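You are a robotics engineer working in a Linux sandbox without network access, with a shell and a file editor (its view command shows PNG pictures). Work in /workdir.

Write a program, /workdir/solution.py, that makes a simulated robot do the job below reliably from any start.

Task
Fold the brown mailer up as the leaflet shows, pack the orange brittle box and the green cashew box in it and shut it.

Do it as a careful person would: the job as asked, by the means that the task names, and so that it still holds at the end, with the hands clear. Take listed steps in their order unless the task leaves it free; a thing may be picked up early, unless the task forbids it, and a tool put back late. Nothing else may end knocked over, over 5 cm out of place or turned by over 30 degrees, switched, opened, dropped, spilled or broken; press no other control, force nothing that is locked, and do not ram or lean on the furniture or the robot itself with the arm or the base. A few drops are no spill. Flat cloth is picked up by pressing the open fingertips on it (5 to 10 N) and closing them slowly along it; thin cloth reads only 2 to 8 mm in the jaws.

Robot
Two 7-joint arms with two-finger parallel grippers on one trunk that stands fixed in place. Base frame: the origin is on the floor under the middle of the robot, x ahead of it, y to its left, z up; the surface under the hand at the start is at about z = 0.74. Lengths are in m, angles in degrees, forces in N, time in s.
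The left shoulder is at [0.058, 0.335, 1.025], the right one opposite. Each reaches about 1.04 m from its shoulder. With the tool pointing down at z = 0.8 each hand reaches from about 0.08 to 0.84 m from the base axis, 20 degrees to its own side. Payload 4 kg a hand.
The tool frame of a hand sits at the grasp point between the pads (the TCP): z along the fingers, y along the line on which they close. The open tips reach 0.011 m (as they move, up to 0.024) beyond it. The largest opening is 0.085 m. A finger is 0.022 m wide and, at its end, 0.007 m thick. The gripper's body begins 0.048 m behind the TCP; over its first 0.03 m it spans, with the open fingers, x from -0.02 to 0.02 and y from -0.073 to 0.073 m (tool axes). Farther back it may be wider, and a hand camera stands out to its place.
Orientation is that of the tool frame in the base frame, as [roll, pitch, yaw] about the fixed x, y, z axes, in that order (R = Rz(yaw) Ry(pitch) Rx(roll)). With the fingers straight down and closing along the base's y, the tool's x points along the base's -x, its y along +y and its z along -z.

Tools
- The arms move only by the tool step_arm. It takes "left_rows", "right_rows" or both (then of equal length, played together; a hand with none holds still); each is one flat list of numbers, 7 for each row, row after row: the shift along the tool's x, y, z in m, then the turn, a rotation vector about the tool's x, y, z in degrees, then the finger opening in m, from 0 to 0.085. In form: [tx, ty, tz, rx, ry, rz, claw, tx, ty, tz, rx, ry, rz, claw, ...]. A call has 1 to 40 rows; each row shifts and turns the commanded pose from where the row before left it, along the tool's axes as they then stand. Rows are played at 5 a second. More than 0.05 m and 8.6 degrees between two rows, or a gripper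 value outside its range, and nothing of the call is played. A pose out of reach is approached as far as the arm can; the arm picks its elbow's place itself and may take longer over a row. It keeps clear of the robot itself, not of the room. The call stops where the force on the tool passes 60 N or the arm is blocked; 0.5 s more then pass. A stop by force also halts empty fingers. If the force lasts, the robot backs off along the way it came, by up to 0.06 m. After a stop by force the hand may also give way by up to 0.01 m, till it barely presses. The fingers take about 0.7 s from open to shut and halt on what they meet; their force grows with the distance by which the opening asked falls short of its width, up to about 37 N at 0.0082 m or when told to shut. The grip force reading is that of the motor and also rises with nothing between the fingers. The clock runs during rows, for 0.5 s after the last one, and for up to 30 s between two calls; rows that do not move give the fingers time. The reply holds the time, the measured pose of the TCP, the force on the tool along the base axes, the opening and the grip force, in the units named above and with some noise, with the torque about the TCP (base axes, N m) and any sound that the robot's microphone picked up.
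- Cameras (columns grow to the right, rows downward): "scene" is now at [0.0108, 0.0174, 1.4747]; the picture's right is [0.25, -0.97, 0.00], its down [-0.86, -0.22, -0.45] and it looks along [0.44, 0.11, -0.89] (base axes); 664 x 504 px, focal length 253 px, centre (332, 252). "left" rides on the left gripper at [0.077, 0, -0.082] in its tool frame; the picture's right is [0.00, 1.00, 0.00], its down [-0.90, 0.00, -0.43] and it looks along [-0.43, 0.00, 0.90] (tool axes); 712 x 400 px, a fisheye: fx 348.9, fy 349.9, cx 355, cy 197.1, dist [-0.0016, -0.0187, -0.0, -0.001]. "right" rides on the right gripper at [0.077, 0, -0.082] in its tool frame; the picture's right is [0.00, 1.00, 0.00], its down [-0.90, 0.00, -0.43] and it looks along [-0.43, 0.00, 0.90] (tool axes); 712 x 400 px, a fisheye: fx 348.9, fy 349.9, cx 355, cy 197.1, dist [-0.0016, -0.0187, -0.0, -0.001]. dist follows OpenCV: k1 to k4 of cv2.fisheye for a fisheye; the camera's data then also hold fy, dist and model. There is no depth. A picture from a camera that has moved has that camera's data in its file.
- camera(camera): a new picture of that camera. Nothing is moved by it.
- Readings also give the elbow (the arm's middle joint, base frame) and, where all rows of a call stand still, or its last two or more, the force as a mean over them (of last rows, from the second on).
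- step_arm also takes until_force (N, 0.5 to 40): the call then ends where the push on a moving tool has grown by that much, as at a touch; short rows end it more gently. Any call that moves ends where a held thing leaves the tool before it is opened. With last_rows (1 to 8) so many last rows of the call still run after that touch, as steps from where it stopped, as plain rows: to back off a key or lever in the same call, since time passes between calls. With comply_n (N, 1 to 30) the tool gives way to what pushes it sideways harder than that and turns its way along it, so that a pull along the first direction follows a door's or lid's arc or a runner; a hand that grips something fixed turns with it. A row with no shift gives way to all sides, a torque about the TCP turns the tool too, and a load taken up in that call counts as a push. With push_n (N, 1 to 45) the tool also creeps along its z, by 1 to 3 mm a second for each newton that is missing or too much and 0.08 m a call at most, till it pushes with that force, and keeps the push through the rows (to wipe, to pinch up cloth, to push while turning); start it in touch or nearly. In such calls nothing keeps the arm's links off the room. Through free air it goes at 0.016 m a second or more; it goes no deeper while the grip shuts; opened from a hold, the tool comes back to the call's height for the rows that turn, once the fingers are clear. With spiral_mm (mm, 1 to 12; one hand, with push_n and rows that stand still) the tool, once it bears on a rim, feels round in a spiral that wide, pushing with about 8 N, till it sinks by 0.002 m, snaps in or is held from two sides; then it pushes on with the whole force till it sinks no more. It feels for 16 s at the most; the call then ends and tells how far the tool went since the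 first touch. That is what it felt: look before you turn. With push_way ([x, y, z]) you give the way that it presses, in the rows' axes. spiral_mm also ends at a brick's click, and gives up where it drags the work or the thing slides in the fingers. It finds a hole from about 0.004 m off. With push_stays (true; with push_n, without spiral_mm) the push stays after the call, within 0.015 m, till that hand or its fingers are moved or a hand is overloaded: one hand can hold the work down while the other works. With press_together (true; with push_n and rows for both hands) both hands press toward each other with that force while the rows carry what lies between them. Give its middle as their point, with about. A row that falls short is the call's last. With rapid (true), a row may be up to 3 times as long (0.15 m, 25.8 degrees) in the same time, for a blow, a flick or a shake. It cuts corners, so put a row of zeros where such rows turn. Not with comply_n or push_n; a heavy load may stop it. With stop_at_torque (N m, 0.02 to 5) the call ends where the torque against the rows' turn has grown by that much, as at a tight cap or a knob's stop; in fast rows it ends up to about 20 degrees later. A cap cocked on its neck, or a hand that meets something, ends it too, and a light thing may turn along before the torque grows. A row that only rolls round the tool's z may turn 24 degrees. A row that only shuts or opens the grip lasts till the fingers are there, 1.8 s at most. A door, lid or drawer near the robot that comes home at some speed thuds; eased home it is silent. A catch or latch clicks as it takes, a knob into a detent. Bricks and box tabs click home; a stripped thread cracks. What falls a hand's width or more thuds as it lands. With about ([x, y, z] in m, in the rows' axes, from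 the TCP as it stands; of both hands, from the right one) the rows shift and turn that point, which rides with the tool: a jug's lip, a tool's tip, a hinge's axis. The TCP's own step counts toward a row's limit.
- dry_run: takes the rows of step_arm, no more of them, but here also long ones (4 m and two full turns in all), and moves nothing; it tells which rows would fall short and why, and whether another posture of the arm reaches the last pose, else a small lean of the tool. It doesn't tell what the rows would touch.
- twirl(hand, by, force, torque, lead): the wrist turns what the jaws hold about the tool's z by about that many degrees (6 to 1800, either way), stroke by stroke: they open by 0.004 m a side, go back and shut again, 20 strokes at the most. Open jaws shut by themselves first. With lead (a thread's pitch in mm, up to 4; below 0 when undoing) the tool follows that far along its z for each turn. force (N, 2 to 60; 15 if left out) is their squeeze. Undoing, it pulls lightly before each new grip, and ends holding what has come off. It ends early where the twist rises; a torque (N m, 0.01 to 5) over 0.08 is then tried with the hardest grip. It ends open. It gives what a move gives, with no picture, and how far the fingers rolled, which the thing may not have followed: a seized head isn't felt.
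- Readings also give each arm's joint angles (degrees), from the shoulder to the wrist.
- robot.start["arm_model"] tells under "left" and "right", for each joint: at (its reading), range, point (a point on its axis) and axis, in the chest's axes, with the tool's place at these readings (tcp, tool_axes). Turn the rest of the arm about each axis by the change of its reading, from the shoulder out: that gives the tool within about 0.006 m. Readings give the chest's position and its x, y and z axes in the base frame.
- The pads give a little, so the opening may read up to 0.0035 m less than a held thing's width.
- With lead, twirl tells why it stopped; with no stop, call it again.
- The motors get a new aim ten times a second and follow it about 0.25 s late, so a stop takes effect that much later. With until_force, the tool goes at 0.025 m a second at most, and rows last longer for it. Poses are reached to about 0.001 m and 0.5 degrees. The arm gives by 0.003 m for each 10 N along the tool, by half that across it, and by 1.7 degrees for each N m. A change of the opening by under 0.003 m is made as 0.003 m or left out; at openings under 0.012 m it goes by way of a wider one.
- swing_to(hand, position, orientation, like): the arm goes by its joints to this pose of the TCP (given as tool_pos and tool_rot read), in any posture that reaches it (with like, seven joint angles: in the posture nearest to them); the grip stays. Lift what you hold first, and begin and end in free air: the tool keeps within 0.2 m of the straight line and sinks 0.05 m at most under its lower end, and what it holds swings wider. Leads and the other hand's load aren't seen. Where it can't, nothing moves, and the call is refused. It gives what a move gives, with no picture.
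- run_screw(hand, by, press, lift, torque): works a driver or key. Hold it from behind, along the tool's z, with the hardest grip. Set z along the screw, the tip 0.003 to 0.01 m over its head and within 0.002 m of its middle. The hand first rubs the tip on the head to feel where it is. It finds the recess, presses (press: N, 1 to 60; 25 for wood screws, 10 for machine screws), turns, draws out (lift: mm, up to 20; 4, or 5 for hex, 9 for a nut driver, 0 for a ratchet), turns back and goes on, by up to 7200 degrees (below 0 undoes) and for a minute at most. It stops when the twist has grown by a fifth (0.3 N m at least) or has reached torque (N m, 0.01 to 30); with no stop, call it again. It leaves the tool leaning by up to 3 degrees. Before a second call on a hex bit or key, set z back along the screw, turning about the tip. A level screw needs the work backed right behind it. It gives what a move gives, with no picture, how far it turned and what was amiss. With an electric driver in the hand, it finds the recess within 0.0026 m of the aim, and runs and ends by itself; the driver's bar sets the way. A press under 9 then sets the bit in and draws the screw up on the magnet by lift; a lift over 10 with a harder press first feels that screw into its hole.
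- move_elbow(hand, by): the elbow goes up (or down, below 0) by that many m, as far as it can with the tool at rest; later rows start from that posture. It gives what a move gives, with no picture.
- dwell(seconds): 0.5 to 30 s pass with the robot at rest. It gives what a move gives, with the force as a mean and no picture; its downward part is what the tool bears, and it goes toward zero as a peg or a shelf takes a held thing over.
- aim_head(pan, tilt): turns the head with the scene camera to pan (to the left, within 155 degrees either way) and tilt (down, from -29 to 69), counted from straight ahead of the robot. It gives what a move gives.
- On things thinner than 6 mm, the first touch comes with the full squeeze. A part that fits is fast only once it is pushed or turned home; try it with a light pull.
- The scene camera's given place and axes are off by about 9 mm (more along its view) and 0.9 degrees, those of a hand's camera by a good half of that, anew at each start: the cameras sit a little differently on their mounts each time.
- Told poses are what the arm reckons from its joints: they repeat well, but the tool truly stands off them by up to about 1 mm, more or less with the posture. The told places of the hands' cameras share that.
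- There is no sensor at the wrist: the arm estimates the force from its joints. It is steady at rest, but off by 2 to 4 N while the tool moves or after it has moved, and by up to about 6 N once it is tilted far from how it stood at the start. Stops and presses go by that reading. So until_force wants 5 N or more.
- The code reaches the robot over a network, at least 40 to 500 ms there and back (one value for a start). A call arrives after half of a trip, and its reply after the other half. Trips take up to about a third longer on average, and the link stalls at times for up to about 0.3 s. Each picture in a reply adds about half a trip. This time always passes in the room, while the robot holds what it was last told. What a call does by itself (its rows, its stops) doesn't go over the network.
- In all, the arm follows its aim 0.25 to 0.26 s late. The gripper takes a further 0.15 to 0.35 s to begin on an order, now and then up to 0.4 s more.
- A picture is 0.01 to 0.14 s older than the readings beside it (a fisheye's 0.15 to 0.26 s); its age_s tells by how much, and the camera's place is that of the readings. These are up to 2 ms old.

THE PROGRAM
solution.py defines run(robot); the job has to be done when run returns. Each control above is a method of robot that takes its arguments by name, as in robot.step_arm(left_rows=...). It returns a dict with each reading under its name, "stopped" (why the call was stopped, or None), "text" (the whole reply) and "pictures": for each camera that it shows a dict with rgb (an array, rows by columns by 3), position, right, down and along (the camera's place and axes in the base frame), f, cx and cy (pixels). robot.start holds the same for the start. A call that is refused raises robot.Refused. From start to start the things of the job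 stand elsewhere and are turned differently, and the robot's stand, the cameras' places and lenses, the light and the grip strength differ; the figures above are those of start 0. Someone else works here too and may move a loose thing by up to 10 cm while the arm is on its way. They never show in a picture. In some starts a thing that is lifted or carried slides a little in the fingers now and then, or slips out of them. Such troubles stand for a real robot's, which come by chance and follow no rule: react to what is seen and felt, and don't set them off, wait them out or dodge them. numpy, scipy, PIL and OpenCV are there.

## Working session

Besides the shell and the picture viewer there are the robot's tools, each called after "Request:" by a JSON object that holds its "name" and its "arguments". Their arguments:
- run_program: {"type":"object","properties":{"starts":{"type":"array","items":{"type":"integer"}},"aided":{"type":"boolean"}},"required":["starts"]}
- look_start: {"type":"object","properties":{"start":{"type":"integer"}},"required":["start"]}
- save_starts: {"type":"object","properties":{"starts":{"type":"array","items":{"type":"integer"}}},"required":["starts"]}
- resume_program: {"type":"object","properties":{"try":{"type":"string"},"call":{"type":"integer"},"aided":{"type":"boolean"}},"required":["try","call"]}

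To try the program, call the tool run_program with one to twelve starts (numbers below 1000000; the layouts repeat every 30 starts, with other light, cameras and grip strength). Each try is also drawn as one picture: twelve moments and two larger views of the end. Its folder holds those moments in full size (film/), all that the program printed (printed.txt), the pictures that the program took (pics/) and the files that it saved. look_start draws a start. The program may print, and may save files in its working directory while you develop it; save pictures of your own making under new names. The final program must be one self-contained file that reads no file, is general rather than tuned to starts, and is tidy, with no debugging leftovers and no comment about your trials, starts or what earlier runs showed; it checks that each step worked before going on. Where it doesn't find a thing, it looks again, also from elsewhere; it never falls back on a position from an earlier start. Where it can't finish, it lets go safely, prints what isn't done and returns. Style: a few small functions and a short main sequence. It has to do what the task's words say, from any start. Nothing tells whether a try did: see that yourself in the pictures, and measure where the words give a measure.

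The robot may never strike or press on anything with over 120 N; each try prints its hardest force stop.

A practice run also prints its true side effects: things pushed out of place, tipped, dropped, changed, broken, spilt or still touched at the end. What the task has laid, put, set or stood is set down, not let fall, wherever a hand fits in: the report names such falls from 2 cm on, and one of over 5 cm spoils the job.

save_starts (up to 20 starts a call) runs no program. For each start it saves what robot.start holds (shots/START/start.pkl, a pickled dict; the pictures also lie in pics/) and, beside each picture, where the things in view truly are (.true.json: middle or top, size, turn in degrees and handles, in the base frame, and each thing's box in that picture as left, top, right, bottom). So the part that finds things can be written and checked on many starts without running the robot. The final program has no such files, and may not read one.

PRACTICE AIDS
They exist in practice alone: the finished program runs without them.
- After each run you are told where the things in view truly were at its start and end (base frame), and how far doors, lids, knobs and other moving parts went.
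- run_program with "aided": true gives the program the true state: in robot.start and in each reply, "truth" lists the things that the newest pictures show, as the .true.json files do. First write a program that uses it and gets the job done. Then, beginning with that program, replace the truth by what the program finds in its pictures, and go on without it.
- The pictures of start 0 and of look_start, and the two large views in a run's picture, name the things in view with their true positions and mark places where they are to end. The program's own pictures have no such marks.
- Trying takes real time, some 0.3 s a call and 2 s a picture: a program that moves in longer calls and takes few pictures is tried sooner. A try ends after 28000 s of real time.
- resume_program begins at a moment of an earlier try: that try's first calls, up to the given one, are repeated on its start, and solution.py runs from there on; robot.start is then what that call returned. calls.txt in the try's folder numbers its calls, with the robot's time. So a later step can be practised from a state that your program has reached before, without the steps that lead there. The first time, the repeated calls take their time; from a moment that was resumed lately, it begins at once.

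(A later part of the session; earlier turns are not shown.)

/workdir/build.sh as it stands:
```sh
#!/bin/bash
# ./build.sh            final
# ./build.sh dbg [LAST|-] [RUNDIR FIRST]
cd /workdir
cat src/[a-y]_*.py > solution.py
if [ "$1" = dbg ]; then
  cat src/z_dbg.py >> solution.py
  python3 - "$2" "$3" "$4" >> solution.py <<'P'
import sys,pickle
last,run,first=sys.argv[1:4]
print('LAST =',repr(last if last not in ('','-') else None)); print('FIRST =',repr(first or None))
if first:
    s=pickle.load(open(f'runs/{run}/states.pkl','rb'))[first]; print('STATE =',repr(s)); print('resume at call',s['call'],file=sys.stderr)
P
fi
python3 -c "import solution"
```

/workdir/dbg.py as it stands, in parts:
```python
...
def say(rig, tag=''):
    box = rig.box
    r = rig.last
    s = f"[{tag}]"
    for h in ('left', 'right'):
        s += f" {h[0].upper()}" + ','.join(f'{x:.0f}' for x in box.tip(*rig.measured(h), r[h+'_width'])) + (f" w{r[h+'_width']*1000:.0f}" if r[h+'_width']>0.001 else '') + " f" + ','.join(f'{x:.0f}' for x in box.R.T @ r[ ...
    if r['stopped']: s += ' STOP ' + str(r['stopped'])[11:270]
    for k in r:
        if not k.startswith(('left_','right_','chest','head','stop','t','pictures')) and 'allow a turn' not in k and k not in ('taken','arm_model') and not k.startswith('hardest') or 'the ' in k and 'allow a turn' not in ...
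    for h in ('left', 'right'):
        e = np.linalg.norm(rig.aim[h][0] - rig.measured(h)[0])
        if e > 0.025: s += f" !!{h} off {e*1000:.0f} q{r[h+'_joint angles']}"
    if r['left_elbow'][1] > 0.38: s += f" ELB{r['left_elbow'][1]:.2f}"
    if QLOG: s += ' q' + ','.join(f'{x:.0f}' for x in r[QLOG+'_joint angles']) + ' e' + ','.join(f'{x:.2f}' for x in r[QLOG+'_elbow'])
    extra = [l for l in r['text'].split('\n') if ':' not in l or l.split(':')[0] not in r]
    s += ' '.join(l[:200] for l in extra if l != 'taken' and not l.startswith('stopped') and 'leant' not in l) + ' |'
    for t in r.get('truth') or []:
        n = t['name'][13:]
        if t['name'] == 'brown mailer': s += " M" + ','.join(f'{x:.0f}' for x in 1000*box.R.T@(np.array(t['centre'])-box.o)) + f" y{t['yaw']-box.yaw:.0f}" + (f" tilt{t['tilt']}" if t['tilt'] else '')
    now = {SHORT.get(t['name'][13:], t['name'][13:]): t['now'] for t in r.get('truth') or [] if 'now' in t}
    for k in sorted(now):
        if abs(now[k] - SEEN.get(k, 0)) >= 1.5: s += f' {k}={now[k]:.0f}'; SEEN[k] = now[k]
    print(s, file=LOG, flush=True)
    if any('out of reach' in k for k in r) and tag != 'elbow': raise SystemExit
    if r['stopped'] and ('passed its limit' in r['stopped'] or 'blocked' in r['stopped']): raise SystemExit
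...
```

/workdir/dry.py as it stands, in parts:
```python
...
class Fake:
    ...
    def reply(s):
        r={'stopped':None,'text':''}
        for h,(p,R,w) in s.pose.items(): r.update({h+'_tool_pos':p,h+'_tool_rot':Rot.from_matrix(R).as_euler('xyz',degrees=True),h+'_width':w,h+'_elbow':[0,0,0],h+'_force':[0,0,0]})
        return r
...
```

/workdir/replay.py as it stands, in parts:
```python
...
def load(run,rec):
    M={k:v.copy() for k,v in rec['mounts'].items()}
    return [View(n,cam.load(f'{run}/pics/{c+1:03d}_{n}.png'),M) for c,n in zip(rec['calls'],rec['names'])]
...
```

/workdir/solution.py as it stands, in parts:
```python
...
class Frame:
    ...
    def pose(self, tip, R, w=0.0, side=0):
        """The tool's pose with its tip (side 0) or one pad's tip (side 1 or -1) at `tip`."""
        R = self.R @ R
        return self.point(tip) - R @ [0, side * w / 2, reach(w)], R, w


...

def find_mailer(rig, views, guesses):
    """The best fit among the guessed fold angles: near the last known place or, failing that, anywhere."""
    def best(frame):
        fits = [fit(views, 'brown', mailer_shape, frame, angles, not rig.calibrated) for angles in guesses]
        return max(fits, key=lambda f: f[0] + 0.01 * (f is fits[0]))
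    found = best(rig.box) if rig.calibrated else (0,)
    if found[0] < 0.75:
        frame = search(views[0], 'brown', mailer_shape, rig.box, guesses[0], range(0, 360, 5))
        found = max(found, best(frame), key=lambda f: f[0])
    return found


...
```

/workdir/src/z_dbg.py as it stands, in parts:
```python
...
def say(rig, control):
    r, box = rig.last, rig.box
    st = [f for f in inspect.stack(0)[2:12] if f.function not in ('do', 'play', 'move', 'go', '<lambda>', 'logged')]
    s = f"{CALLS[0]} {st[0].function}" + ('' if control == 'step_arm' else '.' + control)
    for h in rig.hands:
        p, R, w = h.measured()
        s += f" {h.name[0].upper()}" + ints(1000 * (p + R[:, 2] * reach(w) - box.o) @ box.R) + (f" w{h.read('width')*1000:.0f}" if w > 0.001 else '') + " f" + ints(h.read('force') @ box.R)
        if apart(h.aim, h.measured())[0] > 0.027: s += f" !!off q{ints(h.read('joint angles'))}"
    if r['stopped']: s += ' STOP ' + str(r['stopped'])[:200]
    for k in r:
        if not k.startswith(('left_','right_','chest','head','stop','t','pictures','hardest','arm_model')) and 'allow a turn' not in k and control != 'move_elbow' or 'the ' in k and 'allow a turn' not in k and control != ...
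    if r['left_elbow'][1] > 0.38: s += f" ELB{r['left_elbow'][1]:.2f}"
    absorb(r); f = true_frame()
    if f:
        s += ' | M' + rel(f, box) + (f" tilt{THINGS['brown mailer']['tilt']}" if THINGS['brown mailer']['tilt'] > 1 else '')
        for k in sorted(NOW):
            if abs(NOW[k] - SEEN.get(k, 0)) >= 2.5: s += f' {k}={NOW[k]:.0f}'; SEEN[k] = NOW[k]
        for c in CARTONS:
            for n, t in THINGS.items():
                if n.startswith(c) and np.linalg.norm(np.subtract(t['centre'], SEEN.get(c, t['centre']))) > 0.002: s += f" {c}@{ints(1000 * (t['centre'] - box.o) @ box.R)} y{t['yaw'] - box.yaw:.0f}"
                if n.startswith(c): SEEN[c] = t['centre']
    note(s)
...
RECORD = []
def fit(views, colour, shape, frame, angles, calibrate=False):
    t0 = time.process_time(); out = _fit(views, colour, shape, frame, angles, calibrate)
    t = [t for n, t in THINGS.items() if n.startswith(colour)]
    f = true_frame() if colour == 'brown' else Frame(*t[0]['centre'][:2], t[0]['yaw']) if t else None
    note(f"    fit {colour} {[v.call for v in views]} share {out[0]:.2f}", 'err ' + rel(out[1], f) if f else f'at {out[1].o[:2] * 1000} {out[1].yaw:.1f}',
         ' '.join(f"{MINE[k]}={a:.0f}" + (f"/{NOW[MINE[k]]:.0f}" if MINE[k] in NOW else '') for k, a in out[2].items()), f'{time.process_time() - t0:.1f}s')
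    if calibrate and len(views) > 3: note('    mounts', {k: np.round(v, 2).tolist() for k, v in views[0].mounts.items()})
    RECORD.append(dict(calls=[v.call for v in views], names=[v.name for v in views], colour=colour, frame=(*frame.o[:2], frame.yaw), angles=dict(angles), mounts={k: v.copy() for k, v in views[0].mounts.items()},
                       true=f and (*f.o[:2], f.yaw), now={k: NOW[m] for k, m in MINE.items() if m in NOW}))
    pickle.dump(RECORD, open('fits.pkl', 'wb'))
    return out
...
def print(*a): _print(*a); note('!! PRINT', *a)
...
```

Request:
{"name": "run_program", "arguments": {"starts": [6,10,18,24], "aided": true}}

```text
start 6: the program crashed; ended at 1 s after 1 calls; force stops 0; side effects: none; picture: runs/056_start6/film.png
truly, at the start (base frame, m): brown mailer middle [0.503, -0.119, 0.741], turned 114.0 degrees; orange brittle box middle [0.326, 0.246, 0.749], turned 53.0 degrees; brown mailer inside top [0.499, -0.121, 0.743], turned 114.0 degrees; green cashew box middle [0.496, 0.222, 0.75], turned 85.0 degrees; brown mailer front wall middle [0.587, -0.081, 0.741], turned to 0.0 degrees (shut 90.0, open 0.0); brown mailer left outer wall middle [0.558, -0.242, 0.741], turned to 0.0 degrees (shut 90.0, open 0.0); brown mailer back wall middle [0.417, -0.157, 0.741], turned to -0.0 degrees (shut 90.0, open 0.0); brown mailer left front ear middle [0.638, -0.198, 0.741], turned to -0.0 degrees (shut 90.0, open 0.0); brown mailer left wall top middle [0.572, -0.274, 0.741], turned to 0.0 degrees (shut 90.0, open 0.0); brown mailer left back ear middle [0.471, -0.273, 0.741], turned to 0.0 degrees (shut 90.0, open 0.0); leaflet middle [0.684, 0.27, 0.873], turned -90.0 degrees; brown mailer right outer wall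 middle [0.447, 0.004, 0.741], turned to 0.0 degrees (shut 90.0, open 0.0); brown mailer left inner wall middle [0.586, -0.305, 0.741], turned to 0.0 degrees (shut 90.0, open 0.0); brown mailer right front ear middle [0.534, 0.035, 0.741], turned to -0.0 degrees (shut 90.0, open 0.0); brown mailer right back ear middle [0.367, -0.04, 0.741], turned to 0.0 degrees (shut 90.0, open 0.0); brown mailer lid middle [0.334, -0.194, 0.741], turned to -0.0 degrees (shut 90.0, open 0.0)
truly, at the end (base frame, m): brown mailer middle [0.503, -0.119, 0.741], turned 114.0 degrees; orange brittle box middle [0.326, 0.246, 0.749], turned 53.0 degrees; brown mailer inside top [0.499, -0.121, 0.743], turned 114.0 degrees; green cashew box middle [0.496, 0.222, 0.75], turned 85.0 degrees; leaflet middle [0.684, 0.27, 0.873], turned -90.0 degrees; brown mailer front wall middle [0.587, -0.081, 0.741], turned to 0.0 degrees (shut 90.0, open 0.0); brown mailer left outer wall middle [0.558, -0.242, 0.741], turned to 0.0 degrees (shut 90.0, open 0.0); brown mailer back wall middle [0.417, -0.157, 0.741], turned to -0.0 degrees (shut 90.0, open 0.0); brown mailer left front ear middle [0.638, -0.198, 0.741], turned to -0.0 degrees (shut 90.0, open 0.0); brown mailer left wall top middle [0.572, -0.274, 0.741], turned to 0.0 degrees (shut 90.0, open 0.0); brown mailer left back ear middle [0.471, -0.273, 0.741], turned to 0.0 degrees (shut 90.0, open 0.0); brown mailer right outer wall middle [0.447, 0.004, 0.741], turned to 0.0 degrees (shut 90.0, open 0.0); brown mailer left inner wall middle [0.586, -0.305, 0.741], turned to 0.0 degrees (shut 90.0, open 0.0); brown mailer right front ear middle [0.534, 0.035, 0.741], turned to -0.0 degrees (shut 90.0, open 0.0); brown mailer right back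 ear middle [0.367, -0.04, 0.741], turned to 0.0 degrees (shut 90.0, open 0.0); brown mailer lid middle [0.334, -0.194, 0.741], turned to -0.0 degrees (shut 90.0, open 0.0)
truly, parts that move: brown mailer front wall turns from 90 (shut) to 0 (open) degrees: 0 at the start, 0 to 0 on the way, 0 at the end; brown mailer left outer wall turns from 90 (shut) to 0 (open) degrees: 0 at the start, 0 to 0 on the way, 0 at the end; brown mailer back wall turns from 90 (shut) to 0 (open) degrees: -0 at the start, -0 to -0 on the way, -0 at the end; brown mailer left front ear turns from 90 (shut) to 0 (open) degrees: -0 at the start, -0 to -0 on the way, -0 at the end; brown mailer left wall top turns from 90 (shut) to 0 (open) degrees: 0 at the start, 0 to 0 on the way, 0 at the end; brown mailer left back ear turns from 90 (shut) to 0 (open) degrees: 0 at the start, 0 to 0 on the way, 0 at the end; brown mailer right outer wall turns from 90 (shut) to 0 (open) degrees: 0 at the start, 0 to 0 on the way, 0 at the end; brown mailer left inner wall turns from 90 (shut) to 0 (open) degrees: 0 at the start, 0 to 0 on the way, 0 at the end
Traceback (most recent call last):
  File "solution.py", line 996, in run
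    try: _run(robot)
         ~~~~^^^^^^^
  File "solution.py", line 880, in run
    get_ready(rig)
    ~~~~~~~~~^^^^^
  File "solution.py", line 987, in get_ready
    if not FIRST: return _get_ready(rig)
                         ~~~~~~~~~~^^^^^
  File "solution.py", line 412, in get_ready
    rig.play({hand: [(np.r_[hand.aim[0][:2], 1.09], hand.aim[1], 0.0)] for hand in rig.hands})
    ~~~~~~~~^^^^^^^^^^^^^^^^^^^^^^^^^^^^^^^^^^^^^^^^^^^^^^^^^^^^^^^^^^^^^^^^^^^^^^^^^^^^^^^^^^
  File "solution.py", line 376, in play
    self.do('step_arm', **numbers, **options)
    ~~~~~~~^^^^^^^^^^^^^^^^^^^^^^^^^^^^^^^^^^
  File "solution.py", line 948, in logged
    _do(self, control, **a); CALLS[0] += 1; say(self, control)
                                            ~~~^^^^^^^^^^^^^^^
  File "solution.py", line 945, in say
    note(s)
    ~~~~^^^
  File "solution.py", line 906, in note
    def note(*a): print(*a, file=LOG, flush=True)
                  ~~~~~^^^^^^^^^^^^^^^^^^^^^^^^^^
TypeError: print() got an unexpected keyword argument 'file'

start 10: the program crashed; ended at 1 s after 1 calls; force stops 0; side effects: none; picture: runs/056_start10/film.png
truly, at the start (base frame, m): brown mailer middle [0.36, -0.123, 0.741], turned -82.0 degrees; orange brittle box middle [0.321, 0.172, 0.749], turned -175.0 degrees; brown mailer inside top [0.364, -0.122, 0.743], turned -82.0 degrees; green cashew box middle [0.379, 0.268, 0.75], turned 132.0 degrees; leaflet middle [0.628, 0.253, 0.873], turned -100.0 degrees; brown mailer right back ear middle [0.469, -0.236, 0.741], turned to 0.0 degrees (shut 90.0, open 0.0); brown mailer right lid wing middle [0.56, -0.211, 0.741], turned to 0.0 degrees (shut 90.0, open 0.0); brown mailer right outer wall middle [0.379, -0.256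, 0.741], turned to 0.0 degrees (shut 90.0, open 0.0); brown mailer back wall middle [0.453, -0.109, 0.741], turned to -0.0 degrees (shut 90.0, open 0.0); brown mailer right wall top middle [0.384, -0.291, 0.742], turned to 0.0 degrees (shut 90.0, open 0.0); brown mailer lid middle [0.543, -0.097, 0.741], turned to -0.0 degrees (shut 90.0, open 0.0); brown mailer right inner wall middle [0.389, -0.325, 0.742], turned to 0.0 degrees (shut 90.0, open 0.0); brown mailer tuck flap middle [0.63, -0.084, 0.741], turned to -0.0 degrees (shut 90.0, open 0.0); brown mailer right front ear middle [0.287, -0.262, 0.742], turned to 0.0 degrees (shut 90.0, open 0.0); brown mailer left inner wall middle [0.332, 0.08, 0.741], turned to 0.0 degrees (shut 90.0, open 0.0); brown mailer left back ear middle [0.433, 0.016, 0.741], turned to 0.0 degrees (shut 90.0, open 0.0)
truly, at the end (base frame, m): brown mailer middle [0.36, -0.123, 0.741], turned -82.0 degrees; orange brittle box middle [0.321, 0.172, 0.749], turned -175.0 degrees; brown mailer inside top [0.364, -0.122, 0.743], turned -82.0 degrees; green cashew box middle [0.379, 0.268, 0.75], turned 132.0 degrees; leaflet middle [0.628, 0.253, 0.873], turned -100.0 degrees; brown mailer right back ear middle [0.469, -0.236, 0.741], turned to 0.0 degrees (shut 90.0, open 0.0); brown mailer right lid wing middle [0.56, -0.211, 0.741], turned to 0.0 degrees (shut 90.0, open 0.0); brown mailer right outer wall middle [0.379, -0.256, 0.741], turned to 0.0 degrees (shut 90.0, open 0.0); brown mailer back wall middle [0.453, -0.109, 0.741], turned to -0.0 degrees (shut 90.0, open 0.0); brown mailer right wall top middle [0.384, -0.291, 0.742], turned to 0.0 degrees (shut 90.0, open 0.0); brown mailer lid middle [0.543, -0.097, 0.741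], turned to -0.0 degrees (shut 90.0, open 0.0); brown mailer right inner wall middle [0.389, -0.325, 0.742], turned to 0.0 degrees (shut 90.0, open 0.0); brown mailer tuck flap middle [0.63, -0.084, 0.741], turned to -0.0 degrees (shut 90.0, open 0.0); brown mailer right front ear middle [0.287, -0.262, 0.742], turned to 0.0 degrees (shut 90.0, open 0.0); brown mailer left inner wall middle [0.332, 0.08, 0.741], turned to 0.0 degrees (shut 90.0, open 0.0); brown mailer front wall middle [0.268, -0.136, 0.742], turned to 0.0 degrees (shut 90.0, open 0.0)
truly, parts that move: brown mailer right back ear turns from 90 (shut) to 0 (open) degrees: 0 at the start, 0 to 0 on the way, 0 at the end; brown mailer right lid wing turns from 90 (shut) to 0 (open) degrees: 0 at the start, 0 to 0 on the way, 0 at the end; brown mailer right outer wall turns from 90 (shut) to 0 (open) degrees: 0 at the start, 0 to 0 on the way, 0 at the end; brown mailer back wall turns from 90 (shut) to 0 (open) degrees: -0 at the start, -0 to -0 on the way, -0 at the end; brown mailer right wall top turns from 90 (shut) to 0 (open) degrees: 0 at the start, 0 to 0 on the way, 0 at the end; brown mailer lid turns from 90 (shut) to 0 (open) degrees: -0 at the start, -0 to -0 on the way, -0 at the end; brown mailer right inner wall turns from 90 (shut) to 0 (open) degrees: 0 at the start, 0 to 0 on the way, 0 at the end; brown mailer tuck flap turns from 90 (shut) to 0 (open) degrees: -0 at the start, -0 to -0 on the way, -0 at the end
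Traceback (most recent call last):
  File "solution.py", line 996, in run
    try: _run(robot)
         ~~~~^^^^^^^
  File "solution.py", line 880, in run
    get_ready(rig)
    ~~~~~~~~~^^^^^
  File "solution.py", line 987, in get_ready
    if not FIRST: return _get_ready(rig)
                         ~~~~~~~~~~^^^^^
  File "solution.py", line 412, in get_ready
    rig.play({hand: [(np.r_[hand.aim[0][:2], 1.09], hand.aim[1], 0.0)] for hand in rig.hands})
    ~~~~~~~~^^^^^^^^^^^^^^^^^^^^^^^^^^^^^^^^^^^^^^^^^^^^^^^^^^^^^^^^^^^^^^^^^^^^^^^^^^^^^^^^^^
  File "solution.py", line 376, in play
    self.do('step_arm', **numbers, **options)
    ~~~~~~~^^^^^^^^^^^^^^^^^^^^^^^^^^^^^^^^^^
  File "solution.py", line 948, in logged
    _do(self, control, **a); CALLS[0] += 1; say(self, control)
                                            ~~~^^^^^^^^^^^^^^^
  File "solution.py", line 945, in say
    note(s)
    ~~~~^^^
  File "solution.py", line 906, in note
    def note(*a): print(*a, file=LOG, flush=True)
                  ~~~~~^^^^^^^^^^^^^^^^^^^^^^^^^^
TypeError: print() got an unexpected keyword argument 'file'

start 18: the program crashed; ended at 1 s after 1 calls; force stops 0; side effects: none; picture: runs/056_start18/film.png
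truly, at the start (base frame, m): brown mailer middle [0.337, -0.061, 0.741], turned -110.0 degrees; orange brittle box middle [0.301, 0.185, 0.749], turned -73.0 degrees; brown mailer inside top [0.341, -0.062, 0.743], turned -110.0 degrees; green cashew box middle [0.416, 0.272, 0.75], turned 121.0 degrees; leaflet middle [0.645, 0.276, 0.873], turned -93.0 degrees; brown mailer back wall middle [0.424, -0.093, 0.741], turned to -0.0 degrees (shut 90.0, open 0.0); brown mailer lid middle [0.51, -0.124, 0.741], turned to -0.0 degrees (shut 90.0, open 0.0); brown mailer right back ear middle [0.379, -0.212, 0.741], turned to 0.0 degrees (shut 90.0, open 0.0); brown mailer right lid wing middle [0.472, -0.233, 0.741], turned to 0.0 degrees (shut 90.0, open 0.0); brown mailer tuck flap middle [0.593, -0.154, 0.741], turned to -0.0 degrees (shut 90.0, open 0.0); brown mailer left lid wing middle [0.551, -0.016, 0.741], turned to 0.0 degrees (shut 90.0, open 0.0); brown mailer left back ear middle [0.467, 0.028, 0.741], turned to 0.0 degrees (shut 90.0, open 0.0); brown mailer right outer wall middle [0.291, -0.188, 0.741], turned to 0.0 degrees (shut 90.0, open 0.0); brown mailer right wall top middle [0.279, -0.22, 0.741], turned to 0.0 degrees (shut 90.0, open 0.0); brown mailer left outer wall middle [0.383, 0.066, 0.741], turned to 0.0 degrees (shut 90.0, open 0.0); brown mailer left inner wall middle [0.407, 0.131, 0.741], turned to 0.0 degrees (shut 90.0, open 0.0)
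truly, at the end (base frame, m): brown mailer middle [0.337, -0.061, 0.741], turned -110.0 degrees; orange brittle box middle [0.301, 0.185, 0.749], turned -73.0 degrees; brown mailer inside top [0.341, -0.062, 0.743], turned -110.0 degrees; green cashew box middle [0.416, 0.272, 0.75], turned 121.0 degrees; leaflet middle [0.645, 0.276, 0.873], turned -93.0 degrees; brown mailer back wall middle [0.424, -0.093, 0.741], turned to -0.0 degrees (shut 90.0, open 0.0); brown mailer lid middle [0.51, -0.124, 0.741], turned to -0.0 degrees (shut 90.0, open 0.0); brown mailer right back ear middle [0.379, -0.212, 0.741], turned to 0.0 degrees (shut 90.0, open 0.0); brown mailer right lid wing middle [0.472, -0.233, 0.741], turned to 0.0 degrees (shut 90.0, open 0.0); brown mailer tuck flap middle [0.593, -0.154, 0.741], turned to -0.0 degrees (shut 90.0, open 0.0); brown mailer left lid wing middle [0.551, -0.016, 0.741], turned to 0.0 degrees (shut 90.0, open 0.0); brown mailer left back ear middle [0.467, 0.028, 0.741], turned to 0.0 degrees (shut 90.0, open 0.0); brown mailer right outer wall middle [0.291, -0.188, 0.741], turned to 0.0 degrees (shut 90.0, open 0.0); brown mailer right wall top middle [0.279, -0.22, 0.741], turned to 0.0 degrees (shut 90.0, open 0.0); brown mailer left outer wall middle [0.383, 0.066, 0.741], turned to 0.0 degrees (shut 90.0, open 0.0); brown mailer right inner wall middle [0.267, -0.253, 0.741], turned to 0.0 degrees (shut 90.0, open 0.0)
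truly, parts that move: brown mailer back wall turns from 90 (shut) to 0 (open) degrees: -0 at the start, -0 to -0 on the way, -0 at the end; brown mailer lid turns from 90 (shut) to 0 (open) degrees: -0 at the start, -0 to -0 on the way, -0 at the end; brown mailer right back ear turns from 90 (shut) to 0 (open) degrees: 0 at the start, 0 to 0 on the way, 0 at the end; brown mailer right lid wing turns from 90 (shut) to 0 (open) degrees: 0 at the start, 0 to 0 on the way, 0 at the end; brown mailer tuck flap turns from 90 (shut) to 0 (open) degrees: -0 at the start, -0 to -0 on the way, -0 at the end; brown mailer left lid wing turns from 90 (shut) to 0 (open) degrees: 0 at the start, 0 to 0 on the way, 0 at the end; brown mailer left back ear turns from 90 (shut) to 0 (open) degrees: 0 at the start, 0 to 0 on the way, 0 at the end; brown mailer right outer wall turns from 90 (shut) to 0 (open) degrees: 0 at the start, 0 to 0 on the way, 0 at the end
Traceback (most recent call last):
  File "solution.py", line 996, in run
    try: _run(robot)
         ~~~~^^^^^^^
  File "solution.py", line 880, in run
    get_ready(rig)
    ~~~~~~~~~^^^^^
  File "solution.py", line 987, in get_ready
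    if not FIRST: return _get_ready(rig)
                         ~~~~~~~~~~^^^^^
  File "solution.py", line 412, in get_ready
    rig.play({hand: [(np.r_[hand.aim[0][:2], 1.09], hand.aim[1], 0.0)] for hand in rig.hands})
    ~~~~~~~~^^^^^^^^^^^^^^^^^^^^^^^^^^^^^^^^^^^^^^^^^^^^^^^^^^^^^^^^^^^^^^^^^^^^^^^^^^^^^^^^^^
  File "solution.py", line 376, in play
    self.do('step_arm', **numbers, **options)
    ~~~~~~~^^^^^^^^^^^^^^^^^^^^^^^^^^^^^^^^^^
  File "solution.py", line 948, in logged
    _do(self, control, **a); CALLS[0] += 1; say(self, control)
                                            ~~~^^^^^^^^^^^^^^^
  File "solution.py", line 945, in say
    note(s)
    ~~~~^^^
  File "solution.py", line 906, in note
    def note(*a): print(*a, file=LOG, flush=True)
                  ~~~~~^^^^^^^^^^^^^^^^^^^^^^^^^^
TypeError: print() got an unexpected keyword argument 'file'

start 24: the program crashed; ended at 1 s after 1 calls; force stops 0; side effects: none; picture: runs/056_start24/film.png
truly, at the start (base frame, m): brown mailer middle [0.528, -0.094, 0.741], turned -112.0 degrees; orange brittle box middle [0.496, 0.387, 0.749], turned -10.0 degrees; brown mailer inside top [0.532, -0.096, 0.743], turned -112.0 degrees; green cashew box middle [0.6, 0.251, 0.75], turned 49.0 degrees; brown mailer front wall middle [0.442, -0.06, 0.741], turned to 0.0 degrees (shut 90.0, open 0.0); brown mailer right front ear middle [0.396, -0.179, 0.741], turned to -0.0 degrees (shut 90.0, open 0.0); brown mailer right outer wall middle [0.479, -0.22, 0.741], turned to 0.0 degrees (shut 90.0, open 0.0); brown mailer right wall top middle [0.466, -0.252, 0.741], turned to 0.0 degrees (shut 90.0, open 0.0); brown mailer right inner wall middle [0.454, -0.284, 0.741], turned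 to 0.0 degrees (shut 90.0, open 0.0); brown mailer right back ear middle [0.567, -0.246, 0.741], turned to 0.0 degrees (shut 90.0, open 0.0); brown mailer back wall middle [0.615, -0.128, 0.741], turned to -0.0 degrees (shut 90.0, open 0.0); brown mailer left front ear middle [0.49, 0.058, 0.741], turned to -0.0 degrees (shut 90.0, open 0.0); brown mailer left outer wall middle [0.578, 0.031, 0.741], turned to 0.0 degrees (shut 90.0, open 0.0); brown mailer left inner wall middle [0.603, 0.096, 0.741], turned to 0.0 degrees (shut 90.0, open 0.0); leaflet middle [0.784, 0.32, 0.873], turned -90.0 degrees; brown mailer left wall top middle [0.591, 0.064, 0.741], turned to 0.0 degrees (shut 90.0, open 0.0)
truly, at the end (base frame, m): brown mailer middle [0.528, -0.094, 0.741], turned -112.0 degrees; orange brittle box middle [0.496, 0.387, 0.749], turned -10.0 degrees; brown mailer inside top [0.532, -0.096, 0.743], turned -112.0 degrees; green cashew box middle [0.6, 0.251, 0.75], turned 49.0 degrees; brown mailer front wall middle [0.442, -0.06, 0.741], turned to 0.0 degrees (shut 90.0, open 0.0); brown mailer right front ear middle [0.396, -0.179, 0.741], turned to -0.0 degrees (shut 90.0, open 0.0); brown mailer right outer wall middle [0.479, -0.22, 0.741], turned to 0.0 degrees (shut 90.0, open 0.0); brown mailer right wall top middle [0.466, -0.252, 0.741], turned to 0.0 degrees (shut 90.0, open 0.0); brown mailer right inner wall middle [0.454, -0.284, 0.741], turned to 0.0 degrees (shut 90.0, open 0.0); brown mailer right back ear middle [0.567, -0.246, 0.741], turned to 0.0 degrees (shut 90.0, open 0.0); brown mailer back wall middle [0.615, -0.128, 0.741], turned to -0.0 degrees (shut 90.0, open 0.0); brown mailer left front ear middle [0.49, 0.058, 0.741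], turned to -0.0 degrees (shut 90.0, open 0.0); brown mailer left inner wall middle [0.603, 0.096, 0.741], turned to 0.0 degrees (shut 90.0, open 0.0); leaflet middle [0.784, 0.32, 0.873], turned -90.0 degrees; brown mailer left outer wall middle [0.578, 0.031, 0.741], turned to 0.0 degrees (shut 90.0, open 0.0); brown mailer left wall top middle [0.591, 0.064, 0.741], turned to 0.0 degrees (shut 90.0, open 0.0)
truly, parts that move: brown mailer front wall turns from 90 (shut) to 0 (open) degrees: 0 at the start, 0 to 0 on the way, 0 at the end; brown mailer right front ear turns from 90 (shut) to 0 (open) degrees: -0 at the start, -0 to -0 on the way, -0 at the end; brown mailer right outer wall turns from 90 (shut) to 0 (open) degrees: 0 at the start, 0 to 0 on the way, 0 at the end; brown mailer right wall top turns from 90 (shut) to 0 (open) degrees: 0 at the start, 0 to 0 on the way, 0 at the end; brown mailer right inner wall turns from 90 (shut) to 0 (open) degrees: 0 at the start, 0 to 0 on the way, 0 at the end; brown mailer right back ear turns from 90 (shut) to 0 (open) degrees: 0 at the start, 0 to 0 on the way, 0 at the end; brown mailer back wall turns from 90 (shut) to 0 (open) degrees: -0 at the start, -0 to -0 on the way, -0 at the end; brown mailer left front ear turns from 90 (shut) to 0 (open) degrees: -0 at the start, -0 to -0 on the way, -0 at the end
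Traceback (most recent call last):
  File "solution.py", line 996, in run
    try: _run(robot)
         ~~~~^^^^^^^
  File "solution.py", line 880, in run
    get_ready(rig)
    ~~~~~~~~~^^^^^
  File "solution.py", line 987, in get_ready
    if not FIRST: return _get_ready(rig)
                         ~~~~~~~~~~^^^^^
  File "solution.py", line 412, in get_ready
    rig.play({hand: [(np.r_[hand.aim[0][:2], 1.09], hand.aim[1], 0.0)] for hand in rig.hands})
    ~~~~~~~~^^^^^^^^^^^^^^^^^^^^^^^^^^^^^^^^^^^^^^^^^^^^^^^^^^^^^^^^^^^^^^^^^^^^^^^^^^^^^^^^^^
  File "solution.py", line 376, in play
    self.do('step_arm', **numbers, **options)
    ~~~~~~~^^^^^^^^^^^^^^^^^^^^^^^^^^^^^^^^^^
  File "solution.py", line 948, in logged
    _do(self, control, **a); CALLS[0] += 1; say(self, control)
                                            ~~~^^^^^^^^^^^^^^^
  File "solution.py", line 945, in say
    note(s)
    ~~~~^^^
  File "solution.py", line 906, in note
    def note(*a): print(*a, file=LOG, flush=True)
                  ~~~~~^^^^^^^^^^^^^^^^^^^^^^^^^^
TypeError: print() got an unexpected keyword argument 'file'
```

```bash
cd /workdir && rm -rf /tmp/sm && sed -i 's/^def note(\*a): print(\*a, file=LOG, flush=True)/def note(*a): LOG and (LOG.write(" ".join(map(str, a)) + "\\n"), LOG.flush())/' src/z_dbg.py && cat > smoke.py <<'E'
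"""Run solution.py against a fake robot that shows the pictures of a saved start."""
import os,sys,pickle,runpy,numpy as np
from scipy.spatial.transform import Rotation as Rot
st=pickle.load(open('/workdir/shots/2/start.pkl','rb'))
os.makedirs('/tmp/sm',exist_ok=True); os.chdir('/tmp/sm')
G=runpy.run_path('/workdir/solution.py')['run'].__globals__
class Fake:
    class Refused(Exception): pass
    def __init__(s):
        s.pose={h:(np.array(st[h+'_tool_pos']),Rot.from_euler('xyz',st[h+'_tool_rot'],degrees=True).as_matrix(),0.0) for h in ('left','right')}; s.start=s.reply(); s.n=0
    def reply(s):
        r={'stopped':None,'text':'','pictures':st['pictures']}
        for h,(p,R,w) in s.pose.items(): r.update({h+'_tool_pos':p,h+'_tool_rot':Rot.from_matrix(R).as_euler('xyz',degrees=True),h+'_width':w,h+'_elbow':[0,0,0],h+'_force':[0,0,0],h+'_joint angles':[0]*7})
        return r
    def step_arm(s,left_rows=None,right_rows=None,**k):
        s.n+=1
        for h,x in (('left',left_rows),('right',right_rows)):
            for x in np.reshape(x or [],(-1,7)):
                p,R,_=s.pose[h]; assert np.linalg.norm(x[:3])<=0.05 and np.linalg.norm(x[3:6])<=8.6
                s.pose[h]=p+R@x[:3],R@Rot.from_rotvec(x[3:6],degrees=True).as_matrix(),x[6]
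        return s.reply()
    def __getattr__(s,n): return lambda **k: s.reply()
class Everything:
    pass
G['Hand'].expect_grip=lambda *a:None
real=G['find_mailer']; count=[0]
def find_mailer(rig,views,guesses):
    count[0]+=1
    if count[0]<2: return real(rig,views,guesses)
    import inspect
    f=[x.frame.f_locals['place'] for x in inspect.stack(0) if x.function=='bring']
    return 1,(f[0] if f else rig.box),guesses[0]
G['find_mailer']=find_mailer
cal=G['calibrate']
def calibrate(rig): cal(rig); rig.calibrated=True
G['calibrate']=calibrate
pk=G['packed']; G['packed']=lambda r,c: pk(r,c) or True
r=Fake(); G['run'](r); print('smoke ok',r.n)
E
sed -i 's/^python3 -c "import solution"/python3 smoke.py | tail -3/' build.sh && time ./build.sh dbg
```

```text
The mailer is folded, packed and shut.
smoke ok 198
real	0m4.641s
user	0m5.306s
sys	0m0.048s
```

Request:
{"name": "run_program", "arguments": {"starts": [6,10,18,24], "aided": true}}

```text
start 6: the program ran to its end; ended at 193 s after 102 calls; force stops 1, the hardest at 60 N; side effects: order box flap is still touched; picture: runs/057_start6/film.png
truly, at the start (base frame, m): brown mailer middle [0.503, -0.119, 0.741], turned 114.0 degrees; orange brittle box middle [0.326, 0.246, 0.749], turned 53.0 degrees; brown mailer inside top [0.499, -0.121, 0.743], turned 114.0 degrees; green cashew box middle [0.496, 0.222, 0.75], turned 85.0 degrees; brown mailer front wall middle [0.587, -0.081, 0.741], turned to 0.0 degrees (shut 90.0, open 0.0); brown mailer left outer wall middle [0.558, -0.242, 0.741], turned to 0.0 degrees (shut 90.0, open 0.0); brown mailer back wall middle [0.417, -0.157, 0.741], turned to -0.0 degrees (shut 90.0, open 0.0); brown mailer left front ear middle [0.638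, -0.198, 0.741], turned to -0.0 degrees (shut 90.0, open 0.0); brown mailer left wall top middle [0.572, -0.274, 0.741], turned to 0.0 degrees (shut 90.0, open 0.0); brown mailer left back ear middle [0.471, -0.273, 0.741], turned to 0.0 degrees (shut 90.0, open 0.0); leaflet middle [0.684, 0.27, 0.873], turned -90.0 degrees; brown mailer right outer wall middle [0.447, 0.004, 0.741], turned to 0.0 degrees (shut 90.0, open 0.0); brown mailer left inner wall middle [0.586, -0.305, 0.741], turned to 0.0 degrees (shut 90.0, open 0.0); brown mailer right front ear middle [0.534, 0.035, 0.741], turned to -0.0 degrees (shut 90.0, open 0.0); brown mailer right back ear middle [0.367, -0.04, 0.741], turned to 0.0 degrees (shut 90.0, open 0.0); brown mailer lid middle [0.334, -0.194, 0.741], turned to -0.0 degrees (shut 90.0, open 0.0)
truly, at the end (base frame, m): brown mailer middle [0.281, -0.259, 0.741], turned -124.0 degrees; orange brittle box middle [0.326, 0.246, 0.749], turned 53.0 degrees; brown mailer inside top [0.285, -0.261, 0.743], turned -124.0 degrees; green cashew box middle [0.496, 0.222, 0.75], turned 85.0 degrees; brown mailer tuck flap middle [0.404, -0.342, 0.934], turned to 1.0 degrees (shut 90.0, open 0.0); brown mailer lid middle [0.375, -0.322, 0.853], turned to 1.6 degrees (shut 90.0, open 0.0); brown mailer right lid wing middle [0.311, -0.418, 0.854], turned to 1.3 degrees (shut 90.0, open 0.0); brown mailer back wall middle [0.344, -0.301, 0.77], turned to 64.5 degrees (shut 90.0, open 0.0); brown mailer right back ear middle [0.268, -0.403, 0.771], turned to 12.1 degrees (shut 90.0, open 0.0); brown mailer left lid wing middle [0.44, -0.227, 0.854], turned to 0.3 degrees (shut 90.0, open 0.0); brown mailer left inner wall middle [0.395, -0.09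, 0.742], turned to 0.2 degrees (shut 90.0, open 0.0); brown mailer left wall top middle [0.376, -0.118, 0.742], turned to 0.5 degrees (shut 90.0, open 0.0); brown mailer left back ear middle [0.414, -0.195, 0.769], turned to 0.1 degrees (shut 90.0, open 0.0); brown mailer right outer wall middle [0.206, -0.371, 0.742], turned to 0.0 degrees (shut 90.0, open 0.0); brown mailer left outer wall middle [0.357, -0.147, 0.742], turned to 0.1 degrees (shut 90.0, open 0.0); brown mailer right wall top middle [0.187, -0.4, 0.742], turned to 1.1 degrees (shut 90.0, open 0.0)
truly, parts that move: brown mailer front wall turns from 90 (shut) to 0 (open) degrees: 0 at the start, 0 to 0.9 on the way, 0.9 at the end; brown mailer left outer wall turns from 90 (shut) to 0 (open) degrees: 0 at the start, -0.2 to 0.3 on the way, 0.1 at the end; brown mailer back wall turns from 90 (shut) to 0 (open) degrees: -0 at the start, -0.1 to 113.3 on the way, 64.5 at the end; brown mailer left front ear turns from 90 (shut) to 0 (open) degrees: -0 at the start, -0 to 1.3 on the way, 1.1 at the end; brown mailer left wall top turns from 90 (shut) to 0 (open) degrees: 0 at the start, -0.3 to 0.7 on the way, 0.5 at the end; brown mailer left back ear turns from 90 (shut) to 0 (open) degrees: 0 at the start, 0 to 0.3 on the way, 0.1 at the end; brown mailer right outer wall turns from 90 (shut) to 0 (open) degrees: 0 at the start, -3.9 to 0.1 on the way, 0 at the end; brown mailer left inner wall turns from 90 (shut) to 0 (open) degrees: 0 at the start, 0 to 0.3 on the way, 0.2 at the end
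back wall: stopped in row 34 (left hand): the force on the tool passed its limit at 60 N (the readings are from after the stop); the commanded pose is now the measured one
failed: back wall
Stopped: the right hand could not reach its place. Not done: back wall, front wall lifted, front wall, right ears, left ears, right side lifted, right side wall, left side lifted, left side wall, orange box, green box, tuck flap, right wing, left wing, lid tucked in, lid pressed home.

start 10: the program ran to its end; ended at 124 s after 60 calls; force stops 1, the hardest at 60 N; side effects: order box right front ear is still touched; order box flap is still touched; picture: runs/057_start10/film.png
truly, at the start (base frame, m): brown mailer middle [0.36, -0.123, 0.741], turned -82.0 degrees; orange brittle box middle [0.321, 0.172, 0.749], turned -175.0 degrees; brown mailer inside top [0.364, -0.122, 0.743], turned -82.0 degrees; green cashew box middle [0.379, 0.268, 0.75], turned 132.0 degrees; leaflet middle [0.628, 0.253, 0.873], turned -100.0 degrees; brown mailer right back ear middle [0.469, -0.236, 0.741], turned to 0.0 degrees (shut 90.0, open 0.0); brown mailer right lid wing middle [0.56, -0.211, 0.741], turned to 0.0 degrees (shut 90.0, open 0.0); brown mailer right outer wall middle [0.379, -0.256, 0.741], turned to 0.0 degrees (shut 90.0, open 0.0); brown mailer back wall middle [0.453, -0.109, 0.741], turned to -0.0 degrees (shut 90.0, open 0.0); brown mailer right wall top middle [0.384, -0.291, 0.742], turned to 0.0 degrees (shut 90.0, open 0.0); brown mailer lid middle [0.543, -0.097, 0.741], turned to -0.0 degrees (shut 90.0, open 0.0); brown mailer right inner wall middle [0.389, -0.325, 0.742], turned to 0.0 degrees (shut 90.0, open 0.0); brown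 mailer tuck flap middle [0.63, -0.084, 0.741], turned to -0.0 degrees (shut 90.0, open 0.0); brown mailer right front ear middle [0.287, -0.262, 0.742], turned to 0.0 degrees (shut 90.0, open 0.0); brown mailer left inner wall middle [0.332, 0.08, 0.741], turned to 0.0 degrees (shut 90.0, open 0.0); brown mailer left back ear middle [0.433, 0.016, 0.741], turned to 0.0 degrees (shut 90.0, open 0.0)
truly, at the end (base frame, m): brown mailer middle [0.28, -0.269, 0.741], turned -124.0 degrees; orange brittle box middle [0.321, 0.172, 0.749], turned -175.0 degrees; brown mailer inside top [0.283, -0.271, 0.743], turned -124.0 degrees; green cashew box middle [0.379, 0.268, 0.75], turned 132.0 degrees; brown mailer tuck flap middle [0.4, -0.348, 0.935], turned to 0.8 degrees (shut 90.0, open 0.0); brown mailer lid middle [0.372, -0.33, 0.854], turned to 1.5 degrees (shut 90.0, open 0.0); brown mailer right lid wing middle [0.309, -0.426, 0.855], turned to 1.2 degrees (shut 90.0, open 0.0); brown mailer back wall middle [0.342, -0.31, 0.77], turned to 65.7 degrees (shut 90.0, open 0.0); brown mailer left lid wing middle [0.436, -0.234, 0.855], turned to 0.6 degrees (shut 90.0, open 0.0); brown mailer right back ear middle [0.267, -0.412, 0.771], turned to 11.9 degrees (shut 90.0, open 0.0); brown mailer left inner wall middle [0.393, -0.099, 0.742], turned to -0.0 degrees (shut 90.0, open 0.0); brown mailer left back ear middle [0.412, -0.203, 0.769], turned to 0.0 degrees (shut 90.0, open 0.0); brown mailer left wall top middle [0.374, -0.127, 0.742], turned to 0.6 degrees (shut 90.0, open 0.0); brown mailer right outer wall middle [0.205, -0.381, 0.742], turned to 0.0 degrees (shut 90.0, open 0.0); brown mailer left outer wall middle [0.355, -0.156, 0.742], turned to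 0.1 degrees (shut 90.0, open 0.0); brown mailer right wall top middle [0.186, -0.41, 0.742], turned to 1.1 degrees (shut 90.0, open 0.0)
truly, parts that move: brown mailer right back ear turns from 90 (shut) to 0 (open) degrees: 0 at the start, -0.8 to 64.3 on the way, 11.9 at the end; brown mailer right lid wing turns from 90 (shut) to 0 (open) degrees: 0 at the start, 0 to 6.1 on the way, 1.2 at the end; brown mailer right outer wall turns from 90 (shut) to 0 (open) degrees: 0 at the start, -4.1 to 0.1 on the way, 0 at the end; brown mailer back wall turns from 90 (shut) to 0 (open) degrees: -0 at the start, -0 to 114.4 on the way, 65.7 at the end; brown mailer right wall top turns from 90 (shut) to 0 (open) degrees: 0 at the start, -0.1 to 2.2 on the way, 1.1 at the end; brown mailer lid turns from 90 (shut) to 0 (open) degrees: -0 at the start, -0.2 to 5.5 on the way, 1.5 at the end; brown mailer right inner wall turns from 90 (shut) to 0 (open) degrees: 0 at the start, 0 to 1.6 on the way, 1.3 at the end; brown mailer tuck flap turns from 90 (shut) to 0 (open) degrees: -0 at the start, -0 to 0.8 on the way, 0.8 at the end
back wall: stopped in row 33 (left hand): the force on the tool passed its limit at 60 N (the readings are from after the stop); the commanded pose is now the measured one
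failed: back wall
Stopped: the right hand could not reach its place. Not done: back wall, front wall lifted, front wall, right ears, left ears, right side lifted, right side wall, left side lifted, left side wall, orange box, green box, tuck flap, right wing, left wing, lid tucked in, lid pressed home.

start 18: the program ran to its end; ended at 767 s after 310 calls; force stops 0; side effects: none; picture: runs/057_start18/film.png
truly, at the start (base frame, m): brown mailer middle [0.337, -0.061, 0.741], turned -110.0 degrees; orange brittle box middle [0.301, 0.185, 0.749], turned -73.0 degrees; brown mailer inside top [0.341, -0.062, 0.743], turned -110.0 degrees; green cashew box middle [0.416, 0.272, 0.75], turned 121.0 degrees; leaflet middle [0.645, 0.276, 0.873], turned -93.0 degrees; brown mailer back wall middle [0.424, -0.093, 0.741], turned to -0.0 degrees (shut 90.0, open 0.0); brown mailer lid middle [0.51, -0.124, 0.741], turned to -0.0 degrees (shut 90.0, open 0.0); brown mailer right back ear middle [0.379, -0.212, 0.741], turned to 0.0 degrees (shut 90.0, open 0.0); brown mailer right lid wing middle [0.472, -0.233, 0.741], turned to 0.0 degrees (shut 90.0, open 0.0); brown mailer tuck flap middle [0.593, -0.154, 0.741], turned to -0.0 degrees (shut 90.0, open 0.0); brown mailer left lid wing middle [0.551, -0.016, 0.741], turned to 0.0 degrees (shut 90.0, open 0.0); brown mailer left back ear middle [0.467, 0.028, 0.741], turned to 0.0 degrees (shut 90.0, open 0.0); brown mailer right outer wall middle [0.291, -0.188, 0.741], turned to 0.0 degrees (shut 90.0, open 0.0); brown mailer right wall top middle [0.279, -0.22, 0.741], turned to 0.0 degrees (shut 90.0, open 0.0); brown mailer left outer wall middle [0.383, 0.066, 0.741], turned to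 0.0 degrees (shut 90.0, open 0.0); brown mailer left inner wall middle [0.407, 0.131, 0.741], turned to 0.0 degrees (shut 90.0, open 0.0)
truly, at the end (base frame, m): brown mailer right wall top middle [0.433, -0.325, 0.804], turned to 90.8 degrees (shut 90.0, open 0.0); brown mailer left wall top middle [0.437, -0.125, 0.804], turned to 91.3 degrees (shut 90.0, open 0.0); brown mailer right outer wall middle [0.433, -0.329, 0.773], turned to 89.6 degrees (shut 90.0, open 0.0); brown mailer left outer wall middle [0.437, -0.122, 0.773], turned to 89.6 degrees (shut 90.0, open 0.0); brown mailer left lid wing middle [0.437, -0.133, 0.779], turned to 90.5 degrees (shut 90.0, open 0.0); brown mailer right lid wing middle [0.434, -0.316, 0.779], turned to 92.3 degrees (shut 90.0, open 0.0); brown mailer right inner wall middle [0.433, -0.322, 0.773], turned to 88.6 degrees (shut 90.0, open 0.0); brown mailer left inner wall middle [0.437, -0.129, 0.773], turned to 88.1 degrees (shut 90.0, open 0.0); brown mailer lid middle [0.435, -0.225, 0.802], turned to 91.1 degrees (shut 90.0, open 0.0); brown mailer front wall middle [0.373, -0.224, 0.773], turned to 89.3 degrees (shut 90.0, open 0.0); brown mailer tuck flap middle [0.376, -0.224, 0.772], turned to 88.5 degrees (shut 90.0, open 0.0); brown mailer back wall middle [0.496, -0.226, 0.773], turned to 91.1 degrees (shut 90.0, open 0.0); leaflet middle [0.645, 0.276, 0.873], turned -93.0 degrees
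truly, parts that move: brown mailer back wall turns from 90 (shut) to 0 (open) degrees: -0 at the start, -0 to 137.6 on the way, 91.1 at the end; brown mailer lid turns from 90 (shut) to 0 (open) degrees: -0 at the start, -2.8 to 91.1 on the way, 91.1 at the end; brown mailer right back ear turns from 90 (shut) to 0 (open) degrees: 0 at the start, -4.7 to 147.4 on the way, 89.6 at the end; brown mailer right lid wing turns from 90 (shut) to 0 (open) degrees: 0 at the start, 0 to 155.7 on the way, 92.3 at the end; brown mailer tuck flap turns from 90 (shut) to 0 (open) degrees: -0 at the start, -0 to 128.6 on the way, 88.5 at the end; brown mailer left lid wing turns from 90 (shut) to 0 (open) degrees: 0 at the start, 0 to 152.8 on the way, 90.5 at the end; brown mailer left back ear turns from 90 (shut) to 0 (open) degrees: 0 at the start, -4.6 to 146 on the way, 89.6 at the end; brown mailer right outer wall turns from 90 (shut) to 0 (open) degrees: 0 at the start, 0 to 90.4 on the way, 89.6 at the end
failed: orange box
failed: orange box+
The mailer is folded, packed and shut.

start 24: the program ran to its end; ended at 863 s after 326 calls; force stops 0; side effects: none; picture: runs/057_start24/film.png
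truly, at the start (base frame, m): brown mailer middle [0.528, -0.094, 0.741], turned -112.0 degrees; orange brittle box middle [0.496, 0.387, 0.749], turned -10.0 degrees; brown mailer inside top [0.532, -0.096, 0.743], turned -112.0 degrees; green cashew box middle [0.6, 0.251, 0.75], turned 49.0 degrees; brown mailer front wall middle [0.442, -0.06, 0.741], turned to 0.0 degrees (shut 90.0, open 0.0); brown mailer right front ear middle [0.396, -0.179, 0.741], turned to -0.0 degrees (shut 90.0, open 0.0); brown mailer right outer wall middle [0.479, -0.22, 0.741], turned to 0.0 degrees (shut 90.0, open 0.0); brown mailer right wall top middle [0.466, -0.252, 0.741], turned to 0.0 degrees (shut 90.0, open 0.0); brown mailer right inner wall middle [0.454, -0.284, 0.741], turned to 0.0 degrees (shut 90.0, open 0.0); brown mailer right back ear middle [0.567, -0.246, 0.741], turned to 0.0 degrees (shut 90.0, open 0.0); brown mailer back wall middle [0.615, -0.128, 0.741], turned to -0.0 degrees (shut 90.0, open 0.0); brown mailer left front ear middle [0.49, 0.058, 0.741], turned to -0.0 degrees (shut 90.0, open 0.0); brown mailer left outer wall middle [0.578, 0.031, 0.741], turned to 0.0 degrees (shut 90.0, open 0.0); brown mailer left inner wall middle [0.603, 0.096, 0.741], turned to 0.0 degrees (shut 90.0, open 0.0); leaflet middle [0.784, 0.32, 0.873], turned -90.0 degrees; brown mailer left wall top middle [0.591, 0.064, 0.741], turned to 0.0 degrees (shut 90.0, open 0.0)
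truly, at the end (base frame, m): brown mailer left wall top middle [0.43, -0.122, 0.804], turned to 92.8 degrees (shut 90.0, open 0.0); brown mailer right wall top middle [0.433, -0.323, 0.805], turned to 90.3 degrees (shut 90.0, open 0.0); brown mailer left outer wall middle [0.43, -0.119, 0.773], turned to 89.6 degrees (shut 90.0, open 0.0); brown mailer left lid wing middle [0.431, -0.131, 0.779], turned to 91.9 degrees (shut 90.0, open 0.0); brown mailer right outer wall middle [0.433, -0.326, 0.773], turned to 89.6 degrees (shut 90.0, open 0.0); brown mailer left inner wall middle [0.43, -0.126, 0.773], turned to 86.5 degrees (shut 90.0, open 0.0); brown mailer right lid wing middle [0.433, -0.314, 0.779], turned to 92.5 degrees (shut 90.0, open 0.0); brown mailer right inner wall middle [0.433, -0.319, 0.773], turned to 89.1 degrees (shut 90.0, open 0.0); brown mailer lid middle [0.432, -0.223, 0.802], turned to 90.8 degrees (shut 90.0, open 0.0); brown mailer tuck flap middle [0.373, -0.223, 0.772], turned to 88.8 degrees (shut 90.0, open 0.0); brown mailer front wall middle [0.37, -0.223, 0.773], turned to 89.2 degrees (shut 90.0, open 0.0); brown mailer back wall middle [0.493, -0.222, 0.773], turned to 91.2 degrees (shut 90.0, open 0.0)
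truly, parts that move: brown mailer front wall turns from 90 (shut) to 0 (open) degrees: 0 at the start, 0 to 136.3 on the way, 89.2 at the end; brown mailer right front ear turns from 90 (shut) to 0 (open) degrees: -0 at the start, -3.4 to 151.6 on the way, 89.6 at the end; brown mailer right outer wall turns from 90 (shut) to 0 (open) degrees: 0 at the start, -1.5 to 90.4 on the way, 89.6 at the end; brown mailer right wall top turns from 90 (shut) to 0 (open) degrees: 0 at the start, -0.1 to 94 on the way, 90.3 at the end; brown mailer right inner wall turns from 90 (shut) to 0 (open) degrees: 0 at the start, 0 to 114.3 on the way, 89.1 at the end; brown mailer right back ear turns from 90 (shut) to 0 (open) degrees: 0 at the start, -6.5 to 145.1 on the way, 89.6 at the end; brown mailer back wall turns from 90 (shut) to 0 (open) degrees: -0 at the start, -0 to 138.5 on the way, 91.2 at the end; brown mailer left front ear turns from 90 (shut) to 0 (open) degrees: -0 at the start, -3.5 to 151.2 on the way, 89.5 at the end
failed: front wall
failed: left side wall
The mailer is folded, packed and shut.
```

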